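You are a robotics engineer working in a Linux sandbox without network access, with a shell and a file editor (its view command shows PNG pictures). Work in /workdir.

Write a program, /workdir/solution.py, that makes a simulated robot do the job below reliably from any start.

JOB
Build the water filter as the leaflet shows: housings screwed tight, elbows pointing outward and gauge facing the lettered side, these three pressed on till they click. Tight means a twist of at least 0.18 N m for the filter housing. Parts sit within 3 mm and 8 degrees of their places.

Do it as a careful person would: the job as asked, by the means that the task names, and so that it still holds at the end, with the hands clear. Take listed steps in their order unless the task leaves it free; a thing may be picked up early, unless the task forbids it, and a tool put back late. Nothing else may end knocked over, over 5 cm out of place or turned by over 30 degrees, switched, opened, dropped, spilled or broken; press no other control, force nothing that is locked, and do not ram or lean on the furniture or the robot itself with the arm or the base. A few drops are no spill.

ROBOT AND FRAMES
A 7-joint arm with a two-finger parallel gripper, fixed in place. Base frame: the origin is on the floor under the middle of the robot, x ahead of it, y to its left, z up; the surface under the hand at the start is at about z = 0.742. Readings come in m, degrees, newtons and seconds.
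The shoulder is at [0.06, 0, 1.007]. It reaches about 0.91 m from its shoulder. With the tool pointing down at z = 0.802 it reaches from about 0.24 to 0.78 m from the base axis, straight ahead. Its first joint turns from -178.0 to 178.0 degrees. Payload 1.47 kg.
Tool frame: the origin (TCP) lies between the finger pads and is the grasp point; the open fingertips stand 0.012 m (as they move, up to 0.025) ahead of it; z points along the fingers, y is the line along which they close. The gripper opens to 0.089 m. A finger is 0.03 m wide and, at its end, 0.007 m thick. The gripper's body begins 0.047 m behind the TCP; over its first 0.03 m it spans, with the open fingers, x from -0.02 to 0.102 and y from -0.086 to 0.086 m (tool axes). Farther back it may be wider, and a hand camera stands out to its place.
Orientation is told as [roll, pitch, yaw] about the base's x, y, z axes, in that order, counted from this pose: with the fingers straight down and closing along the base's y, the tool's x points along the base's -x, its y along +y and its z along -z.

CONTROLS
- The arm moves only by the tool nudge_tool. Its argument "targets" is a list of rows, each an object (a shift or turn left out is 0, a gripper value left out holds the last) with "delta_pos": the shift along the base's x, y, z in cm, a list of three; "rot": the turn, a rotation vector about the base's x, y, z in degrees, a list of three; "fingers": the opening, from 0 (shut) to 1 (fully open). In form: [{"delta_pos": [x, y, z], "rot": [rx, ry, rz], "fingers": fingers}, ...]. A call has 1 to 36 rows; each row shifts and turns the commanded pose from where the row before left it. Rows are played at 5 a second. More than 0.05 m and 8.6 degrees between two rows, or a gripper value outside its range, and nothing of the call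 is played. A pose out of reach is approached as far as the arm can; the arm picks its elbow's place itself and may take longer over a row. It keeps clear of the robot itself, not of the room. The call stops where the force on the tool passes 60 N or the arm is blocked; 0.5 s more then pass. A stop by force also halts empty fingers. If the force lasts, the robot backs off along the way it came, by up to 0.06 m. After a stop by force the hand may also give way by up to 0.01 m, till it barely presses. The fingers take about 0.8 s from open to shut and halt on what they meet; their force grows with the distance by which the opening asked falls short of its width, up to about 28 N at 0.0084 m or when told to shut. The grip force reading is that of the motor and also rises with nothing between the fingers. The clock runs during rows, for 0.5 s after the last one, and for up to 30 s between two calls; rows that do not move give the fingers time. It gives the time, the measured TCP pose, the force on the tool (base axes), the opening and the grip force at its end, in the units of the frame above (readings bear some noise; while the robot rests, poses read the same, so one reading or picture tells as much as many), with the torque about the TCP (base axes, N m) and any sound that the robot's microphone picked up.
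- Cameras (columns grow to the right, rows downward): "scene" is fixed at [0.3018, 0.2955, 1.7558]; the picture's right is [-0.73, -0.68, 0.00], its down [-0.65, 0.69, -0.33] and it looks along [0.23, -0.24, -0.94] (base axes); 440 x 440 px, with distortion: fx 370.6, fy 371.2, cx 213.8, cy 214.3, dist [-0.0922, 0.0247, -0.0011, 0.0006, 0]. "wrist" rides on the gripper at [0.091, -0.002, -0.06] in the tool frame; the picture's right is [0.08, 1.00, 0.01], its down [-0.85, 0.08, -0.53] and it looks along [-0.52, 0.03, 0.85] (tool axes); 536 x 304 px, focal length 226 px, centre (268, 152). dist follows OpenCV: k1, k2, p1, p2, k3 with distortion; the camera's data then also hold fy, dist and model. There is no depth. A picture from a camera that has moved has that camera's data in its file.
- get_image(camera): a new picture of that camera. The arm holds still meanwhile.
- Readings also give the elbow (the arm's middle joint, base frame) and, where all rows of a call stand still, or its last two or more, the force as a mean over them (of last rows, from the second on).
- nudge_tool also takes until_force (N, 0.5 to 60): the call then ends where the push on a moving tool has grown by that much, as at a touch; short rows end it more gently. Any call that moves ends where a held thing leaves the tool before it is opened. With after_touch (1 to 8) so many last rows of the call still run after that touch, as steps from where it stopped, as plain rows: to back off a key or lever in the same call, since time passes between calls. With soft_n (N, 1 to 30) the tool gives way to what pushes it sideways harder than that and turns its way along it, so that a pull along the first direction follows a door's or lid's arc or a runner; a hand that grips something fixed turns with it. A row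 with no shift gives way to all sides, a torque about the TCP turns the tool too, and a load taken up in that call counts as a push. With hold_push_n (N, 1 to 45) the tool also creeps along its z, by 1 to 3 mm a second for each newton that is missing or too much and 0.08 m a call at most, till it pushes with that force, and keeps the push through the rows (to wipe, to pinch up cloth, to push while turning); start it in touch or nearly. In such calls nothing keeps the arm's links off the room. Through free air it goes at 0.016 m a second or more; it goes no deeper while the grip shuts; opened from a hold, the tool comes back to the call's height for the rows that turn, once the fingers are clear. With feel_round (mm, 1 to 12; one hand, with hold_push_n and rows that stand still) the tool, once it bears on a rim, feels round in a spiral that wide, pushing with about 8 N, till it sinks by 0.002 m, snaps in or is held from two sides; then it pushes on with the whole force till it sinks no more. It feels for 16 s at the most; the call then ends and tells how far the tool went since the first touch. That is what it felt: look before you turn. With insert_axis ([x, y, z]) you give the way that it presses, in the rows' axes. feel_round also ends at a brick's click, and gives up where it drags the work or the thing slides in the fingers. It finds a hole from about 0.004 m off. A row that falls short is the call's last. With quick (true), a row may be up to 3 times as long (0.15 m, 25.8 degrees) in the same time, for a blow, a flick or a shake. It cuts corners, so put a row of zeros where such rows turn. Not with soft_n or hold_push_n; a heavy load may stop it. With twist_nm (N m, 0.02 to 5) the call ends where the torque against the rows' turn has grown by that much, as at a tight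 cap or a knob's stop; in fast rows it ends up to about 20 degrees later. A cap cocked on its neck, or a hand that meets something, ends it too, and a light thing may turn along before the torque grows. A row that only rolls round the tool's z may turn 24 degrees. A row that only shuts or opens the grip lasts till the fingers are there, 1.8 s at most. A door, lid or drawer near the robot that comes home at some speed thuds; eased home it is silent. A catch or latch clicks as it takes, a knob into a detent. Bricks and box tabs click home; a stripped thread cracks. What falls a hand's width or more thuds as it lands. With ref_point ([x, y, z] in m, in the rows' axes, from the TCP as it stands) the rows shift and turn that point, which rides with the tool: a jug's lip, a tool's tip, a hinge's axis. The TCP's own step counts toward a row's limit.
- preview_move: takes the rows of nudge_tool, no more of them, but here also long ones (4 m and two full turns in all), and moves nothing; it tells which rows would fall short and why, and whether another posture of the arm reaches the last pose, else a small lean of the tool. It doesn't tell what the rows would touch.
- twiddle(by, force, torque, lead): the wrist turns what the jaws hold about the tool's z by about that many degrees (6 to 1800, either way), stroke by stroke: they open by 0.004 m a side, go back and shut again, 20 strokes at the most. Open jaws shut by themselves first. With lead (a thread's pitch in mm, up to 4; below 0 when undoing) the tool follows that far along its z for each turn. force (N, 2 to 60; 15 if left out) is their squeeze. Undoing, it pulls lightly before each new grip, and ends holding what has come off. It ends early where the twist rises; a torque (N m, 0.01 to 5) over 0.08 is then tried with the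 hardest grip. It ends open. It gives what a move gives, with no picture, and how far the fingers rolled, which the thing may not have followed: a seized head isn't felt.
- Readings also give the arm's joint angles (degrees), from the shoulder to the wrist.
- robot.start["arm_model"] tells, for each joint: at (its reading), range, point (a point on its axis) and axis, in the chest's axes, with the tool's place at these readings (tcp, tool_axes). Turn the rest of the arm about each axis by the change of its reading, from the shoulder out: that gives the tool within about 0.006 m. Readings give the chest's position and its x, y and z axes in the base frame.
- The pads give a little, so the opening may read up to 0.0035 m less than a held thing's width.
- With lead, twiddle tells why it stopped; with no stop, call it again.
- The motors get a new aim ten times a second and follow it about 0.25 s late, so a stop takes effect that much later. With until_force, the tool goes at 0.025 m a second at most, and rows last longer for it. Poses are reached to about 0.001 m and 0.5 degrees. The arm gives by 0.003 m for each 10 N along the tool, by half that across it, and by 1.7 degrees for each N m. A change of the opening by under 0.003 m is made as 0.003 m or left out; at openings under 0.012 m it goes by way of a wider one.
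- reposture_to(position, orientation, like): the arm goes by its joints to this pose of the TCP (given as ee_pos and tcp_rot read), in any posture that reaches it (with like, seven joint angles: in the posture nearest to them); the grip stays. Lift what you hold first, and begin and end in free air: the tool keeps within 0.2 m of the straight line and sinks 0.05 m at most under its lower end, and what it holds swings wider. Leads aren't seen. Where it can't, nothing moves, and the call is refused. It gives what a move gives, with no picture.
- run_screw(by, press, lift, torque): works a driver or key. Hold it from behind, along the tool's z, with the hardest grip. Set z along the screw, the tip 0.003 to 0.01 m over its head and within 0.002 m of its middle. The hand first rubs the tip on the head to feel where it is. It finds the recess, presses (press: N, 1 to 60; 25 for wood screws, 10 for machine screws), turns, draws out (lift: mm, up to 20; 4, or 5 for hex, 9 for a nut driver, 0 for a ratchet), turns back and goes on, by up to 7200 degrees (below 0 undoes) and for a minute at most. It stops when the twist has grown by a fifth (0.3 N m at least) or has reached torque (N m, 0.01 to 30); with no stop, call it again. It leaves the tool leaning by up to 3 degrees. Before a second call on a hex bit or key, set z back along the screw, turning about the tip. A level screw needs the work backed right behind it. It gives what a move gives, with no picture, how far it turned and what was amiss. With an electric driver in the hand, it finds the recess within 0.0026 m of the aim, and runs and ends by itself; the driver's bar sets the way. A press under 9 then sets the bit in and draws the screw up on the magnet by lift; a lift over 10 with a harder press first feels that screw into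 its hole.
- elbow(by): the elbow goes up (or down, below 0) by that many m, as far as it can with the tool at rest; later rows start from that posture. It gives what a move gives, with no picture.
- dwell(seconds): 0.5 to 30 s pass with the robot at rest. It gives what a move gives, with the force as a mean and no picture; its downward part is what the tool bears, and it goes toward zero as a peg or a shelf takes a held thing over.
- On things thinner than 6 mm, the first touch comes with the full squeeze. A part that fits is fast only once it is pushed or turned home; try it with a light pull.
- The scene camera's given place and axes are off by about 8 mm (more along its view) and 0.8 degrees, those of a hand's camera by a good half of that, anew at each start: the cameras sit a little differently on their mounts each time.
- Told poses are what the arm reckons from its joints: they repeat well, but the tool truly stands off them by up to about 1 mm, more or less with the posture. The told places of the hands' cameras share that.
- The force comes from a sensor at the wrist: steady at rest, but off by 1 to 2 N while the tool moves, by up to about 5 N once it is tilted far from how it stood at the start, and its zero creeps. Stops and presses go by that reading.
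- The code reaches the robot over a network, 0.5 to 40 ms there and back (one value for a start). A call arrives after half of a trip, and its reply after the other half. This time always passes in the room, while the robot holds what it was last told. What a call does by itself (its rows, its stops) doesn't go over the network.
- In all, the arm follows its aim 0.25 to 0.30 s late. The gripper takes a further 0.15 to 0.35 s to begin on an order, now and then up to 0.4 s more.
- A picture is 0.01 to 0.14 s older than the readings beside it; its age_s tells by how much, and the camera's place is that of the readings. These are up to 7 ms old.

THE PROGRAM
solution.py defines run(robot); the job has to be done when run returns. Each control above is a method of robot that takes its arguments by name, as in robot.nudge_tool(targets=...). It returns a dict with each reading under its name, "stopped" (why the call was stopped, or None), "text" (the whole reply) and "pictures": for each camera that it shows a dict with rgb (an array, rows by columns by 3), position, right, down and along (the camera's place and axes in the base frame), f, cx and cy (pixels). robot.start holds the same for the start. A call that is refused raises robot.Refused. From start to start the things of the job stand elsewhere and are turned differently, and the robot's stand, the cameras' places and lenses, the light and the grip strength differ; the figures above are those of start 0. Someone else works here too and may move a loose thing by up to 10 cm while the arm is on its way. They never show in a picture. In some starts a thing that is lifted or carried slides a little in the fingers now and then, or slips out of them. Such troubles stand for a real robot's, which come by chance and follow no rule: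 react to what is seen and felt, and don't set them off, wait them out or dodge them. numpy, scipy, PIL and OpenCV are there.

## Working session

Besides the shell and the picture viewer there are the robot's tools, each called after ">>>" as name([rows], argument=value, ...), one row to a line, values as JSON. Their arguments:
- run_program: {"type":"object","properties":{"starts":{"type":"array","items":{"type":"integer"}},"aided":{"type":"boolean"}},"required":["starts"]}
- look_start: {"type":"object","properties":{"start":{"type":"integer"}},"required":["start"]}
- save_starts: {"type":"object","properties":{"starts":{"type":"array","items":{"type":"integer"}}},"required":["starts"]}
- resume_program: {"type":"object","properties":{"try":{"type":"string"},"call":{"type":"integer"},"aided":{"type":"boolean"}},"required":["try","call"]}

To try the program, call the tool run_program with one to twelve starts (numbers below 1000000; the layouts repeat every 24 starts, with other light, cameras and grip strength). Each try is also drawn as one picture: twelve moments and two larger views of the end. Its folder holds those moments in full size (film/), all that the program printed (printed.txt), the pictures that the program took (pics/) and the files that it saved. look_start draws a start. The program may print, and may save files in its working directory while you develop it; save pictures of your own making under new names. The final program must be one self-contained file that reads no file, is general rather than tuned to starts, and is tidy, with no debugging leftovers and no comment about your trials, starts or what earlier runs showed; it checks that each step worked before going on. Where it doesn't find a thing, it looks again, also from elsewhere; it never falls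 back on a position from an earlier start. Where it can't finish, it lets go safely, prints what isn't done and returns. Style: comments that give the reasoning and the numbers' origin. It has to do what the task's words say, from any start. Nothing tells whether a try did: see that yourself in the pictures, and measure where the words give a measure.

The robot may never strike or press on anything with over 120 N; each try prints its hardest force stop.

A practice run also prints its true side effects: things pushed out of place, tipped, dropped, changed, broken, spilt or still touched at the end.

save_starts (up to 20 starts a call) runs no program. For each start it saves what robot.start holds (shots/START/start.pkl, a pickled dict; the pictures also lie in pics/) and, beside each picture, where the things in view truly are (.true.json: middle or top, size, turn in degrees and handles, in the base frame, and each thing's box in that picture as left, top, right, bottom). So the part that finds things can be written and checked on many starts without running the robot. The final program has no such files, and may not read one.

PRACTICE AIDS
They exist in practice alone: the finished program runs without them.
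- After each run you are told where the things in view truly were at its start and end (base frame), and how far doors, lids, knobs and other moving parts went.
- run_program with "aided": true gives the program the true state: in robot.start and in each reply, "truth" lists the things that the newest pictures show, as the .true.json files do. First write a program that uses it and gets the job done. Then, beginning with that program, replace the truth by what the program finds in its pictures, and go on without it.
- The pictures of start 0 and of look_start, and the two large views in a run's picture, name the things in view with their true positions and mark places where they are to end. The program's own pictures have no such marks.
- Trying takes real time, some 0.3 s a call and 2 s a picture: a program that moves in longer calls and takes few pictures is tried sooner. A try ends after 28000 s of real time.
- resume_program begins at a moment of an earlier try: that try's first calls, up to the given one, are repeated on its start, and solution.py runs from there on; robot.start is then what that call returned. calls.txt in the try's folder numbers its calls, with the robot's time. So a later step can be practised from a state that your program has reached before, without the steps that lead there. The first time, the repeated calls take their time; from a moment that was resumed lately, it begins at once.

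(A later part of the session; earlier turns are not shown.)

```bash
cd /workdir && ls src dev old/v1 && wc -l src/*.py && cat src/a_geometry.py
```

```text
dev:
build.sh
cal0.npy
cal0.py
calls
collect.py
debug.py
ed.py
lg
lib0.py
meas.py
mont.py
ortho.py
phys.py
shape.py
t0.py
t1.py
t10.py
t11.py
t12.py
t2.py
t3.py
t4.py
t5.py
t6.py
t7.py
t8.py
t9.py
util.py

old/v1:
a_geometry.py
b_shapes.py
c_vision.py
d_arm.py
e_bench.py
f_job.py

src:
a_geometry.py
b_shapes.py
c_vision.py
d_arm.py
e_bench.py
f_job.py
   98 src/a_geometry.py
  228 src/b_shapes.py
  394 src/c_vision.py
  185 src/d_arm.py
  285 src/e_bench.py
  374 src/f_job.py
 1564 total
import contextlib
import functools
import itertools
from collections import namedtuple
from dataclasses import dataclass

import cv2
import numpy as np
from scipy import ndimage
from scipy.optimize import least_squares
from scipy.spatial.transform import Rotation

MM = 0.001
UP = np.array([0.0, 0.0, 1.0])


class Trouble(Exception):
    """A step did not work out; the message says which."""


# ---------------------------------------------------------------- geometry

def pose(position=(0, 0, 0), axes=None):
    out = np.eye(4)
    out[:3, 3] = position
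    if axes is not None:
        out[:3, :3] = axes
    return out


def turn(axis, degrees):
    return Rotation.from_euler(axis, degrees, degrees=True).as_matrix()


def spin(vector):
    return Rotation.from_rotvec(vector, degrees=True).as_matrix()


def turn_between(a, b):
    """The rotation vector (degrees, base axes) that takes pose a to pose b."""
    return Rotation.from_matrix(b[:3, :3] @ a[:3, :3].T).as_rotvec(degrees=True)


def apply(frame, points):
    return np.asarray(points, float) @ frame[:3, :3].T + frame[:3, 3]


def shifted(frame, shift):
    return pose(shift) @ frame


def yawed(frame, degrees):
    return frame @ pose(axes=turn('z', degrees))


def scaled(frame, size):
    """A frame that also takes a shape's millimetres to metres."""
    return frame @ np.diag([size, size, size, 1.0])


def circle(radius, height, count):
    a = np.linspace(0, 2 * np.pi, count, endpoint=False)
    return np.c_[radius * np.cos(a), radius * np.sin(a), np.full(count, height)]


def unit(v):
    return v / np.maximum(np.linalg.norm(v, axis=-1, keepdims=True), 1e-12)


def wrap(degrees):
    return (degrees + 180.0) % 360.0 - 180.0


def bearing(v):
    return np.degrees(np.arctan2(v[1], v[0]))


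def lean(frame):
    """Degrees between a frame's z and the vertical."""
    return np.degrees(np.arccos(np.clip(frame[2, 2], -1, 1)))


def gap(a, b):
    """Level distance between two poses."""
    return np.linalg.norm(a[:2, 3] - b[:2, 3])


def hand_axes(heading, tilt=0.0):
    """Tool axes with the fingers down and the camera on the side `heading`.
    A positive tilt raises the camera's side."""
    return turn('z', heading) @ turn('y', -tilt) @ np.diag([1.0, -1.0, -1.0])


def heading_of(tool):
    """The camera's side, taken from the closing line, which stays level."""
    return wrap(bearing(tool[:3, 1]) + 90.0)
```

```bash
cd /workdir && cat src/b_shapes.py
```

```text
# ------------------------------------------------------------------ shapes
# Every part is a few cylinders. The sizes are millimetres, measured on a kit
# whose sockets are 85 mm apart. A kit is larger or smaller as a whole, so the
# socket spacing that the camera finds scales all of them. A part's origin is
# the middle of its foot, z is up, and x is where a spout or a dial points.

Solid = namedtuple('Solid', 'colour radius low high bore frame')

# Where two colours meet, the earlier one in this list describes the edge.
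# 'hidden' only covers other things; 'pale' is white in shade, which may look
# brighter or darker than its ground; 'dark' is a hole or a mark on the head,
# and 'bevel' one of the head's rounded edges.
COLOURS = ['hidden', 'dark', 'red', 'green', 'blue', 'orange', 'brass', 'cream',
           'black', 'white', 'pale', 'bevel', 'none']
HIDDEN, NONE = COLOURS.index('hidden'), COLOURS.index('none')


def solid(colour, radius, low, high, at=(0, 0, 0), level=False, bore=0.0):
    """A cylinder or tube, upright or (level) along x."""
    return Solid(COLOURS.index(colour), radius, low, high, bore,
                 pose(at, turn('y', 90 if level else 0)))


def inside_circle(start, way, radius):
    """The stretch of each ray that lies within `radius` of the z axis."""
    a = (way[:, :2] ** 2).sum(1) + 1e-12
    b = way[:, :2] @ start[:2]
    square = b * b - a * (start[:2] @ start[:2] - radius ** 2)
    root = np.where(square > 0, np.sqrt(abs(square)), -np.inf)
    return (-b - root) / a, (-b + root) / a


def contours(s, eye):
    """Points about 2.5 mm apart on a solid's rims and flanks, with tangents."""
    axes = s.frame[:3, :3]
    flat = s.high - s.low < 0.5
    for r, z in itertools.product({s.radius, s.bore or s.radius},
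                                  {s.high, s.high if flat else s.low}):
        rim = circle(r, z, max(32, int(2.5 * r)))
        yield apply(s.frame, rim), unit(np.cross(UP, rim)) @ axes.T
    e = (eye - s.frame[:3, 3]) @ axes
    half = np.arccos(min(1.0, s.radius / np.hypot(e[0], e[1])))
    z = np.arange(s.low + 1, s.high - 0.5, 2.5)
    for a in np.arctan2(e[1], e[0]) + np.array([-half, half]):
        foot = s.radius * np.array([np.cos(a), np.sin(a), 0])
        yield apply(s.frame, foot + np.outer(z, UP)), np.tile(axes[:, 2], (len(z), 1))


class Shape:
    """Solids and straight edges, and the outline that they show to an eye."""

    def __init__(self, solids, lines=()):
        self.solids, self.lines = list(solids), lines

    def colour_at(self, eye, points):
        """The first colour met on the ray from the eye through each point."""
        nearest = np.full(len(points), np.inf)
        colour = np.full(len(points), NONE)
        for s in self.solids:
            start = (eye - s.frame[:3, 3]) @ s.frame[:3, :3]
            way = (points - eye) @ s.frame[:3, :3] + 1e-9
            ends = (np.array([[s.low], [s.high]]) - start[2]) / way[:, 2]
            enter, leave = inside_circle(start, way, s.radius)
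            enter = np.maximum(enter, ends.min(0))
            leave = np.minimum(leave, ends.max(0))
            if s.bore:
                first, last = inside_circle(start, way, s.bore)
                enter = np.where((first < enter) & (enter < last), last, enter)
            if s.colour == HIDDEN:
                leave = np.minimum(leave, 1)        # it only counts in front
            hit = (enter < leave) & (enter < nearest)
            nearest[hit], colour[hit] = enter[hit], s.colour
        return colour

    def outline(self, eye):
        """Where the colour changes as seen from the eye: points, directions
        out of the describing colour, and that colour."""
        points, tangents = map(np.vstack, zip(*(
            contour for s in self.solids if s.colour != HIDDEN for contour in contours(s, eye))))
        out = unit(np.cross(tangents, points - eye))
        a, b = self.colour_at(eye, np.vstack([points - 0.1 * out,
                                              points + 0.1 * out])).reshape(2, -1)
        out[b < a] *= -1
        colour = np.minimum(a, b)
        keep = (a != b) & (colour != HIDDEN)
        parts = [(points[keep], out[keep], colour[keep])]
        for start, end in self.lines:
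            line = np.linspace(start, end, int(np.linalg.norm(end - start) / 6))[1:-1]
            line = line[self.colour_at(eye, line) == NONE]
            parts.append((line, unit(np.cross(end - start, line - eye)),
                          np.full(len(line), COLOURS.index('bevel'))))
        return [np.concatenate(column) for column in zip(*parts)]

    def hull(self):
        """Points all over the solids' flanks, in rings at most 4 mm apart."""
        return np.vstack([apply(s.frame, circle(s.radius, z, 24)) for s in self.solids
                          for z in np.linspace(s.low, s.high, int(s.high - s.low) // 4 + 2)])

    def covered_by(self, others):
        """This shape among other (shape, frame in this one's) that hide it."""
        covers = [s._replace(colour=HIDDEN, radius=s.radius + 1, bore=max(s.bore - 1, 0),
                             frame=frame @ s.frame)
                  for shape, frame in others for s in shape.solids]
        return Shape(self.solids + covers, self.lines)


# The head: origin at the middle dot on its top face; seen from the lettered
# side, x runs to the right and y away, toward the sockets.
PITCH = 85.0
DOTS = np.array([[-PITCH, 0, 0], [0, 0, 0], [PITCH, 0, 0]])
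SOCKETS = DOTS + [0, 41.5, 0]
INLET_PIN, GAUGE_PIN, OUTLET_PIN = PINS = np.array(
    [[-123.5, -15.7, 0], [42.5, -17.7, 0], [123.5, -15.7, 0]])
CORNERS = np.array([[-141.5, -35.2, 0], [141.5, -35.2, 0],
                    [141.5, 81.6, 0], [-141.5, 81.6, 0]])
HEAD_HEIGHT, COLLAR_TOP, SPIGOT_TOP, PIN_TOP = 31.5, 11.7, 26.0, 13.0
TRAY_FLOOR, TRAY_RIM = 4 * MM, 14 * MM      # over the table, for any kit

PEGS = ([solid('hidden', 6.5, 0, SPIGOT_TOP, at) for at in SOCKETS]
        + [solid('hidden', 5, 0, PIN_TOP, at) for at in PINS])
FITTINGS = Shape(PEGS + [solid('hidden', 23, 0, COLLAR_TOP, at, bore=20.1) for at in SOCKETS])
# A collar's mouth shows as a shaded disc in a bright rim.
HEAD = Shape([solid('dark', 8.3, 0, 0.01, at) for at in DOTS]
             + [solid('dark', 20.1, COLLAR_TOP, COLLAR_TOP + 0.01, at) for at in SOCKETS] + PEGS,
             list(zip(CORNERS, np.roll(CORNERS, -1, 0))))

UPRIGHT, ON_SIDE, UPSIDE_DOWN = np.eye(3), turn('x', 90), turn('x', 180)


@dataclass(eq=False)
class Kind:
    name: str
    shape: Shape
    keys: list              # (colour, point) pairs by which it is first noticed
    rests: list             # the ways in which it can lie, other than upright
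    tips: float             # the fingertips' height over its foot when it stands
    waist: float            # where along its axis it is taken when it lies
    peg: float              # how far over its seat it meets what it goes onto
    short: float = 0.0      # how far over its seat the fingers leave it
    side: float = None      # unless it is round: the camera's side when it is mounted
    twin: np.ndarray = None     # a turn after which it has nearly the same silhouette

    @property
    def height(self):
        return self.shape.hull[:, 2].max()

    @property
    def yaw_slack(self):
        return 0 if self.side is None else 6


def cartridge(name, colour, lid='pale'):
    shape = Shape([solid('dark', 6.5, -0.1, 0), solid('pale', 18.4, 0, 7),
                   solid(colour, 18, 7, 77.2), solid('pale', 18.4, 77.2, 83.7),
                   solid(lid, 18.5, 83.7, 83.8), solid(lid, 7.4, 83.8, 92.5)])
    keys = [('white', (0, 0, 84))] + [(colour, (0, 0, 40))] * (colour != 'pale')
    return Kind(name, shape, keys, [ON_SIDE], tips=55, waist=55, peg=17,
                twin=pose((0, 0, 84), UPSIDE_DOWN))


def elbow(name, body, lid, side):
    # Held from spout to back: gripped across the spout, the hand would
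    # stand where the end housing is.
    shape = Shape([solid(body, 10.15, 0, 32.2), solid(lid, 9.55, 32.2, 32.8),
                   solid(body, 7.65, 5, 19.8, (0, 0, 23.5), level=True)])
    return Kind(name, shape, [(lid, (0, 0, 28))], [ON_SIDE, ON_SIDE.T],
                tips=12, waist=18, peg=PIN_TOP, short=1.6, side=side)


WASHER = Kind('seat washer', Shape([solid('red', 16.5, 0.3, 8.5, bore=6.2)]),
              [('red', (11, 0, 4.5))], [turn('x', 30), turn('x', 60), ON_SIDE],
              tips=1.5, waist=9, peg=SPIGOT_TOP, short=COLLAR_TOP - 1.5)
CAP = Kind('end cap', Shape([solid('dark', 7.6, -0.1, 0), solid('green', 13.75, 0, 12.4),
                             solid('green', 12.8, 12.4, 13.4)]),
           [('green', (0, 0, 7))], [turn('x', 30), ON_SIDE],
           tips=2.5, waist=10, peg=8, twin=pose((0, 0, 13.4), UPSIDE_DOWN))
HOUSING = Kind('filter housing',
               Shape([solid('blue', 29, 0, 15), solid('hidden', 27, 15, 110.5),
                      solid('blue', 28, 110.5, 114.5), solid('blue', 23, 114.5, 117),
                      solid('blue', 18.4, 117, 132.7)]),
               [('blue', (0, 0, 120))], [ON_SIDE], tips=120, waist=75, peg=12, short=7)
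GAUGE = Kind('pressure gauge',
             Shape([solid('brass', 11.4, 0, 17),
                    solid('black', 19.5, -8.9, 8.9, (0, 0, 38.5), level=True),
                    solid('white', 17.7, 8.9, 9, (0, 0, 38.5), level=True)]),
             [('black', (-4, 0, 52)), ('brass', (0, 0, 7))],
             [turn('y', 92), turn('y', -92), turn('x', 78), turn('x', -78)],
             tips=22, waist=36, peg=PIN_TOP, short=1.6, side=0, twin=pose(axes=turn('z', 180)))
ANY_CARTRIDGE = cartridge('cartridge', 'pale', 'white')
CARTRIDGES = {'cream': cartridge('sediment cartridge', 'cream'),
              'black': cartridge('carbon cartridge', 'black'),
              'orange': cartridge('softener cartridge', 'orange')}
INLET = elbow('inlet elbow', 'blue', 'blue', 90)
OUTLET = elbow('outlet elbow', 'pale', 'white', -90)


# The hand, in metres and tool axes.
WIDEST, HALF_FINGER = 0.089, 0.015


def tip_reach(opening):
    """How far the fingertips stand ahead of the TCP. They swing on 55 mm
    links, from the given 12 mm when open to 25 mm when shut."""
    return np.sqrt(0.055 ** 2 - (opening / 2 - 0.009) ** 2) - 0.030


def finger_boxes(opening):
    """Two corners each of the fingers' ends, their shanks and their links."""
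    x, y, z = HALF_FINGER, opening / 2, tip_reach(opening)
    one = np.array([[[-x, y, z - 0.014], [x, y + 0.007, z]],
                    [[-x, y, z - 0.045], [x, y + 0.014, z - 0.014]],
                    [[-0.02, y, -0.06], [0.02, y + 0.042, z - 0.042]]])
    return np.vstack([one, one * [1, -1, 1]])


@functools.lru_cache(64)
def hand_points(opening):
    """Points that fill the fingers, the body with its camera, and the wrist."""
    body = [[-0.02, -0.086, -0.077], [0.102, 0.086, -0.044]]
    wrist = [[-0.04, -0.05, -0.29], [0.06, 0.05, -0.077]]
    points = []
    for low, high in [*finger_boxes(opening), np.array(body), np.array(wrist)]:
        counts = np.clip(abs(high - low) // 0.007 + 1, 2, 9).astype(int)
        points += itertools.product(*map(np.linspace, low, high, counts))
    return np.array(points)
```

```bash
cd /workdir && cat src/c_vision.py
```

```text
# ------------------------------------------------------------------ vision

# Hue range (degrees) and least saturation of each paint, after white balance.
PAINTS = {'red': (-32, 30, 0.35), 'green': (100, 175, 0.22), 'blue': (195, 245, 0.33),
          'orange': (5, 45, 0.4), 'brass': (20, 60, 0.35)}
# The step in log brightness (for cream: in yellowness) that is a full edge.
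STEPS = {'black': -0.4, 'dark': -0.12, 'white': 0.2, 'pale': 0.15, 'bevel': 0.15, 'cream': 0.1}
# What a step the other way counts for.
REVERSED = {'white': 0.5, 'pale': 1, 'bevel': 1}


def ramp(value, middle, width):
    return np.clip(0.5 + (value - middle) / width, 0, 1)


def sample(image, pixels, way=cv2.INTER_LINEAR):
    """An image's values at an array of pixels of two or three dimensions."""
    pixels = np.clip(pixels, -9, 9999).astype(np.float32)
    if pixels.ndim == 2:
        return ndimage.map_coordinates(image, pixels.T[::-1], order=1, mode='nearest')
    return cv2.remap(image, pixels, None, way, borderMode=cv2.BORDER_REPLICATE)


class View:
    """A picture of the hand camera, with the hand's state at that time."""

    def __init__(self, picture, tool, opening, mount):
        self.told = pose(picture['position'], np.stack(
            [picture[k] for k in ('right', 'down', 'along')], 1))
        self.camera = self.told @ mount
        self.focal = picture['f']
        self.centre = np.array([picture['cx'], picture['cy']]) - 0.5
        self.tool, self.opening = tool, opening
        self.rgb = picture['rgb'].astype(np.float32)
        # Table, trays and head are grey or white and fill most of any view.
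        some = self.rgb[::4, ::4].reshape(-1, 3)
        some = some[(some.min(1) > 0.6 * some.max(1)) & (some.min(1) > 40)
                    & (some.max(1) < 245)]
        if len(some):
            self.rgb /= np.median(some / some.mean(1, keepdims=True), 0)
        self.soft = cv2.GaussianBlur(self.rgb, (0, 0), 0.6)
        self.hue = cv2.cvtColor(self.soft, cv2.COLOR_RGB2HSV)[..., 0]
        self.least, self.most = self.soft.min(2), self.soft.max(2)
        # The 10 keeps the grain in dark places from passing for colour.
        self.saturation = (self.most - self.least) / (self.most + 10)
        self.tints = {}

    @property
    def eye(self):
        return self.camera[:3, 3]

    def project(self, points):
        p = (points - self.eye) @ self.camera[:3, :3]
        return self.centre + self.focal * p[..., :2] / np.maximum(p[..., 2:], 1e-4)

    def sees(self, points):
        """Which points are in the picture and not behind a finger."""
        pixels = self.project(points)
        free = ((pixels > 2) & (pixels < np.array(self.hue.shape[::-1]) - 3)).all(-1)
        start = (self.eye - self.tool[:3, 3]) @ self.tool[:3, :3]
        way = (points - self.eye) @ self.tool[:3, :3] + 1e-9
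        for box in finger_boxes(self.opening):
            ends = (np.sort(box, 0) + [[-0.6 * MM], [0.6 * MM]] - start)[:, None] / way
            free &= ends.min(0).max(1) > np.minimum(ends.max(0).min(1), 1)
        return free

    def tint(self, colour):
        """An image that rises by about 1 on entering the given colour."""
        if colour not in self.tints:
            if colour in PAINTS:
                first, last, weak = PAINTS[colour]
                off = abs(wrap(self.hue - (first + last) / 2))
                # In the hand's shadow a paint keeps only half of that saturation.
                image = (ramp(off, (last - first) / 2, -10)
                         * np.maximum(3 * self.saturation / weak - 0.5, 0))
            elif colour == 'cream':
                image = np.log(self.soft + 10) @ [0.5, 0.5, -1] / STEPS[colour]
            else:
                light = self.most if colour == 'black' else self.least
                image = np.log(light + 10) / STEPS[colour]
            self.tints[colour] = image.astype(np.float32)
        return self.tints[colour]

    def patches(self, colour, distance):
        """A mask of where a part of this colour may be."""
        tint = self.tint(colour)
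        if colour in PAINTS:
            return tint > 2.2
        # The unpainted colours only count against what lies some 25 mm around.
        size = int(0.05 * self.focal / distance)
        ground = cv2.morphologyEx(tint, cv2.MORPH_OPEN, np.ones((size, size)))
        return ndimage.binary_opening((tint - ground > 1.2) & (self.saturation < 0.3),
                                      iterations=max(1, size // 16))

    def contrast(self, colours, inner, outer):
        """0 to 1: how well each pair of pixels straddles an edge of its colour."""
        out = np.zeros(inner.shape[:-1])
        for index in np.unique(colours):
            rows, colour = colours == index, COLOURS[index]
            tint = self.tint(colour)
            # Shade alone can halve a paint's saturation; that is not an edge.
            step = sample(tint, inner[rows]) - (1.6 if colour in PAINTS else 1) * sample(tint, outer[rows])
            out[rows] = np.clip(step, 0, 1) + REVERSED.get(colour, 0) * np.clip(-step, 0, 1)
            if colour in ('black', 'white', 'pale', 'bevel'):
                out[rows] *= ramp(sample(self.saturation, inner[rows]), 0.35, -0.2)
        return out

    def outline(self, shape, frame):
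        """The visible outline of a shape at `frame` (which includes its scale):
        own points, pixels, outward image normals and colours."""
        points, out, colours = shape.outline(apply(np.linalg.inv(frame), self.eye))
        keep = self.sees(apply(frame, points))
        points, out = points[keep], out[keep]
        pixels = self.project(apply(frame, points))
        along = np.cross(out, points - apply(np.linalg.inv(frame), self.eye))
        along = unit(self.project(apply(frame, points + 0.1 * unit(along))) - pixels)
        normals = self.project(apply(frame, points + 0.1 * out)) - pixels
        normals -= along * (normals * along).sum(1, keepdims=True)
        return points, pixels, unit(normals), colours[keep]

    def find_edges(self, shape, frame, reach):
        """Pair the outline with the picture's edges up to `reach` pixels off:
        own points, edge pixels, normals and weights."""
        points, pixels, normals, colours = self.outline(shape, frame)
        if not len(points):
            return points, pixels, normals, np.zeros(0)
        steps = np.arange(-reach - 2, reach + 2.01, 0.2)
        across = normals[:, None]
        line = pixels[:, None] + steps[:, None] * across
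        slope = np.linalg.norm(ndimage.gaussian_filter1d(
            sample(self.rgb, line, cv2.INTER_CUBIC), 3, axis=1, order=1), axis=2) / 0.2
        peak = ((slope >= np.roll(slope, 1, 1)) & (slope > np.roll(slope, -1, 1))
                & (abs(steps) <= reach))
        weight = (peak * slope / (slope + 10)
                  * self.contrast(colours, line - 1.5 * across, line + 1.5 * across))
        # Where a bevel shows its edge depends on the light, by about 1 mm.
        weight[colours == COLOURS.index('bevel')] *= 0.05
        best = np.arange(len(points)), (weight * np.exp(-0.5 * (steps / reach) ** 2)).argmax(1)
        return points, line[best], normals, weight[best]


def tally(shape, frame, size, views, shifts=np.zeros((1, 3)), margin=0.0):
    """How much of a shape's outline the pictures bear out, for each shift, and
    how much there is. `margin` (m) widens the test for a coarse search."""
    total, count = np.zeros(len(shifts)), 0
    for view in views:
        points, _, normals, colours = view.outline(shape, scaled(frame, size))
        if not len(points):
            continue
        pixels = view.project(apply(scaled(frame, size), points)[:, None] + shifts)
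        width = max(1.5, max(margin, 1.3 * MM) * view.focal / np.linalg.norm(frame[:3, 3] - view.eye))
        across = width * normals[:, None]
        # Shaded white proves little, as any edge will do for it.
        weight = np.where(colours >= COLOURS.index('pale'), 0.4, 1.0)
        total += weight @ view.contrast(colours, pixels - across, pixels + across)
        count += weight.sum()
    return total, count


def agreement(*arguments, **options):
    """The tally as a share; a few points in sight are not enough for a high one."""
    total, count = tally(*arguments, **options)
    return total / max(count, 15)


def fit(shape, frame, size, views, slack, about=None, reach=5.0):
    """Move a shape onto its edges in the pictures; gives pose and agreement.
    slack is how far it is expected to be off: three shifts (mm) and three
    turns (degrees) in the frame `about`, by default base axes at its origin."""
    about = pose(frame[:3, 3]) if about is None else about
    local = np.linalg.inv(about) @ frame

    def moved(x):
        x = x * slack
        return about @ pose(x[:3] * MM, spin(x[3:])) @ local

    def misses(x, pairs):
        at = scaled(moved(x), size)
        return np.concatenate([((view.project(apply(at, points)) - edges) * normals).sum(1)
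                               for view, (points, edges, normals, _) in zip(views, pairs)])

    x = np.zeros(6)
    for span in np.geomspace(reach, 1.5, 6):
        pairs = [view.find_edges(shape, scaled(moved(x), size), span) for view in views]
        strength = np.concatenate([pair[3] for pair in pairs])
        miss = misses(x, pairs)
        slopes = np.stack([misses(x + 0.01 * e, pairs) - miss for e in np.eye(6)], 1) / 0.01
        step = np.zeros(6)
        for tolerance in span * np.array([1, 0.5, 0.3, 0.3]):
            weighted = slopes.T * strength / (1 + ((miss + slopes @ step) / tolerance) ** 2)
            step = -np.linalg.solve(weighted @ slopes + np.eye(6), weighted @ miss + x)
        x += step
    return moved(x), agreement(shape, moved(x), size, views)[0]


def refit(shape, frame, size, views, slack, about=None):
    """As fit, for a shape that may be too far off for its edges to catch:
    shifts of up to three times the slack are tried first, and so are turns."""
    about = pose(frame[:3, 3]) if about is None else about

    def ladder(slacks, step):
        rungs = [step * np.arange(-n, n + 1) for n in 3 * np.array(slacks) // step]
        return np.array(list(itertools.product(*rungs))) @ about[:3, :3].T

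    shifts, pivot, guesses = ladder(slack[:3], 2) * MM, about[:3, 3], []
    for vector in ladder(slack[3:], 7):
        turned = pose(pivot, spin(vector)) @ shifted(frame, -pivot)
        scores = agreement(shape, turned, size, views, shifts, 1.5 * MM)
        guesses.append((scores.max(), shifted(turned, shifts[scores.argmax()])))
    near = fit(shape, frame, size, views, slack, about)
    far = fit(shape, max(guesses, key=lambda g: g[0])[1], size, views, slack, about)
    return far if far[1] > near[1] + 0.1 else near


def right_way_round(kind, frame, size, views):
    """A part's pose or its twin. They differ in what one of them shows and the
    other does not, such as the dial's face; each such edge speaks for its
    pose if it is there and against it if it is not."""
    if kind.twin is None:
        return frame

    def evidence(candidate):
        total, count = tally(kind.shape, candidate, size, views)
        return total[0] - 0.45 * count

    twin = frame @ pose(kind.twin[:3, 3] * size, kind.twin[:3, :3])
    return twin if evidence(twin) > evidence(frame) + 3 else frame


def nearest(views, point):
    """The three views that see a point best."""
    return sorted(views, key=lambda v: np.linalg.norm(v.eye - point) - v.sees(point[None])[0])[:3]


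def rings_spigot(view, seat):
    """Whether a washer's red lies round a spigot's foot and leaves its top bare."""
    red = view.tint('red')
    ring, spigot = circle(11, 8.5, 24), np.outer(np.arange(14, 25), UP)
    around, across = (np.mean(sample(red, view.project(apply(seat, points))) > 1.2)
                      for points in (ring, spigot))
    return around > 0.6 and across < 0.2      # the spigot hides a quarter of the ring


def resting(kind, axes, size):
    """The pose of a part that lies turned by `axes` on the plane z = 0."""
    return pose(-UP * size * (kind.shape.hull @ axes[2]).min(), axes)


def search(kind, size, views, spots, rests):
    """All places among `spots` (points of the ground) where a part may rest in
    one of the given ways, as (agreement, pose), the best first."""
    guesses = []
    for axes, (colour, key) in itertools.product(rests, kind.keys):
        rest = resting(kind, axes, size)
        key = apply(scaled(rest, size), key)
        points = spots + key[2] * UP
        votes, seen = np.zeros(len(points)), np.zeros(len(points))
        for view in views:
            mask = view.patches(colour, 1.2 * (view.eye[2] - points[0, 2]))
            visible = view.sees(points)
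            votes += visible * sample(mask.astype(np.float32), view.project(points))
            seen += visible
        points = points[votes > np.maximum(0.5, 0.55 * seen)]
        # Within a 3 cm cell a part shows the same outline, only shifted.
        cells = np.floor(points[:, :2] / 0.03) @ [1, 1000]
        turns = [0] if kind.side is None and abs(axes[2, 2]) > 0.9 else range(0, 360, 15)
        for cell in np.unique(cells):
            group = points[cells == cell]
            middle = group.mean(0)
            near = nearest(views, middle)
            for yaw in turns:
                frame = pose(middle, turn('z', yaw)) @ shifted(rest, -key)
                scores = agreement(kind.shape, frame, size, near, group - middle, 2.5 * MM)
                guesses.append((scores.max(), shifted(frame, group[scores.argmax()] - middle),
                                near))
    found, tried = [], []
    for score, frame, near in sorted(guesses, key=lambda g: -g[0]):
        if score > 0.3 and len(tried) < 20 and sum(gap(frame, t) < 0.02 for t in tried) < 4:
            tried.append(frame)
            rock = 0 if lean(frame) < 10 else 5     # a lying part is not quite level
            frame, score = fit(kind.shape, frame, size, near, (5, 5, 1, rock, rock, 15))
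            found.append((score, right_way_round(kind, frame, size, near)))
    best = []
    for score, frame in sorted(found, key=lambda f: -f[0]):
        if all(gap(frame, other) > 0.022 for _, other in best):
            best.append((score, frame))
    return best


def dot_places(view, height):
    """Round marks of a dot's size on a white ground, in the plane at `height`."""
    step = 1.25 * MM
    line = np.arange(-0.35, 0.35, step)
    grid = np.stack(np.broadcast_arrays(view.eye[0] + line[:, None],
                                        view.eye[1] + line, height), -1)
    plan = sample(view.tint('dark'), view.project(grid))
    steps = []
    for a in np.arange(12) * np.pi / 6:
        ring = [np.roll(plan, np.round(r * MM / step * np.array([np.cos(a), np.sin(a)]))
                        .astype(int), (0, 1)) for r in (6, 7.5, 11.5)]
        steps.append(np.clip(np.maximum(ring[0], ring[1]) - ring[2], -3, 3))
    # Darker than the ground in every direction, and evenly so.
    roundness = cv2.GaussianBlur(np.min(steps, 0) + np.mean(steps, 0), (0, 0), 1)
    peaks = (roundness == ndimage.maximum_filter(roundness, 13)) & (roundness > 1)
    return grid[peaks][np.argsort(-roundness[peaks])[:16]]


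def find_head(view, shape, height):
    """The head in one picture, from any two dots: (agreement, pose, size)."""
    guesses = []
    for a, b in itertools.permutations(dot_places(view, height), 2):
        for first, second in itertools.combinations(DOTS, 2):
            size = np.linalg.norm(b - a) / (second - first)[0]
            if 0.82 * MM < size < 1.2 * MM:
                frame = pose(a, turn('z', bearing(b - a))) @ pose(-size * first)
                guesses.append((agreement(shape, frame, size, [view], margin=2 * MM)[0],
                                frame, size))
    found = [(0.0, None, None)]
    for _, frame, size in sorted(guesses, key=lambda g: -g[0])[:4]:
        frame, score = fit(shape, frame, size, [view], (5, 5, 5, 0.7, 0.7, 3), reach=4)
        found.append((score, frame, size))
    return max(found, key=lambda f: f[0])


def calibrate(sightings, top):
    """The camera's true seat on the hand, and the head's pose and size, from
    (view, pose, size) sightings of the head from several sides and the
    height at which its top face was felt."""
    pairs = [view.find_edges(HEAD, scaled(frame, size), 1.5)
             for view, frame, size in sightings]
    _, first, first_size = sightings[-1]

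    def unpack(x):
        return (pose(x[:3] * MM, spin(x[3:6])),
                pose(first[:3, 3] + x[6:9] * MM, turn('z', bearing(first[:3, 0]) + x[9])),
                first_size * (1 + x[10] / 100))

    def misses(x):
        mount, head, size = unpack(x)
        # The seat is off by some 5 mm and 0.5 degrees, each told pose by 0.3 mm
        # (weighted up, since the errors along an edge are not independent).
        out = [x[:3] / 5, x[3:6] / 0.5, np.repeat([*x[11:], (head[2, 3] - top) / MM], 16)]
        for (view, _, _), (points, edges, normals, weight), error in zip(
                sightings, pairs, x[11:].reshape(-1, 3)):
            view.camera = view.told @ mount
            pixels = view.project(apply(scaled(head, size), points) + error * MM)
            out.append(((pixels - edges) * normals).sum(1) * np.sqrt(weight))
        return np.concatenate(out)

    x = least_squares(misses, np.zeros(11 + 3 * len(sightings))).x
    return unpack(least_squares(misses, x, loss='soft_l1', f_scale=0.5).x)


def shade(views, shape, frame, points, colour):
    """The median pixel over those of a shape's points where `colour` shows."""
    pixels = []
    for view in views:
        first = shape.colour_at(apply(np.linalg.inv(frame), view.eye), points)
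        bare = apply(frame, points[first == COLOURS.index(colour)])
        columns, rows = view.project(bare[view.sees(bare)]).round().astype(int).T
        pixels.append(view.soft[rows, columns])
    return np.median(np.vstack(pixels), 0)


def colour_names(shades):
    """Of three shades the darkest is black; orange holds less blue than cream."""
    black = np.argmin(np.max(shades, 1))
    orange = min((i for i in range(3) if i != black), key=lambda i: shades[i][2] / shades[i][0])
    return [{black: 'black', orange: 'orange'}.get(i, 'cream') for i in range(3)]


def find_tray(views, inside):
    """The corners of the tray around a point at its rim's height. Going
    outward, each side is a straight step from the dark rim to the table."""
    out = np.arange(0.04, 0.3, 2 * MM)
    fan = np.stack(np.broadcast_arrays(out[:, None], np.linspace(-0.08, 0.08, 11), 0), -1)
    sides = []
    for yaw in range(360):
        points = apply(pose(inside, turn('z', yaw)), fan)
        steps = []
        for view in views:
            light = sample(view.tint('pale'), view.project(points))
            seen = view.sees(points.reshape(-1, 3)).reshape(light.shape)
            # From outside, the rim's outer wall would pass for more rim.
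            seen[out < (view.eye - inside) @ turn('z', yaw)[:, 0] - 0.03] = False
            steps.append(np.clip(light[2:] - light[:-2], -4, 4) * seen[2:] * seen[:-2])
        profile = np.percentile(np.sum(steps, 0), 35, axis=1)
        sides.append((profile.max(), out[1 + profile.argmax()]))
    strength, distance = np.reshape(sides, (4, 90, 2)).T
    yaw = strength.sum(1).argmax()
    a, b, c, d = distance[yaw]
    return apply(pose(inside, turn('z', yaw)), [[a, b, 0], [-c, b, 0], [-c, -d, 0], [a, -d, 0]])
```

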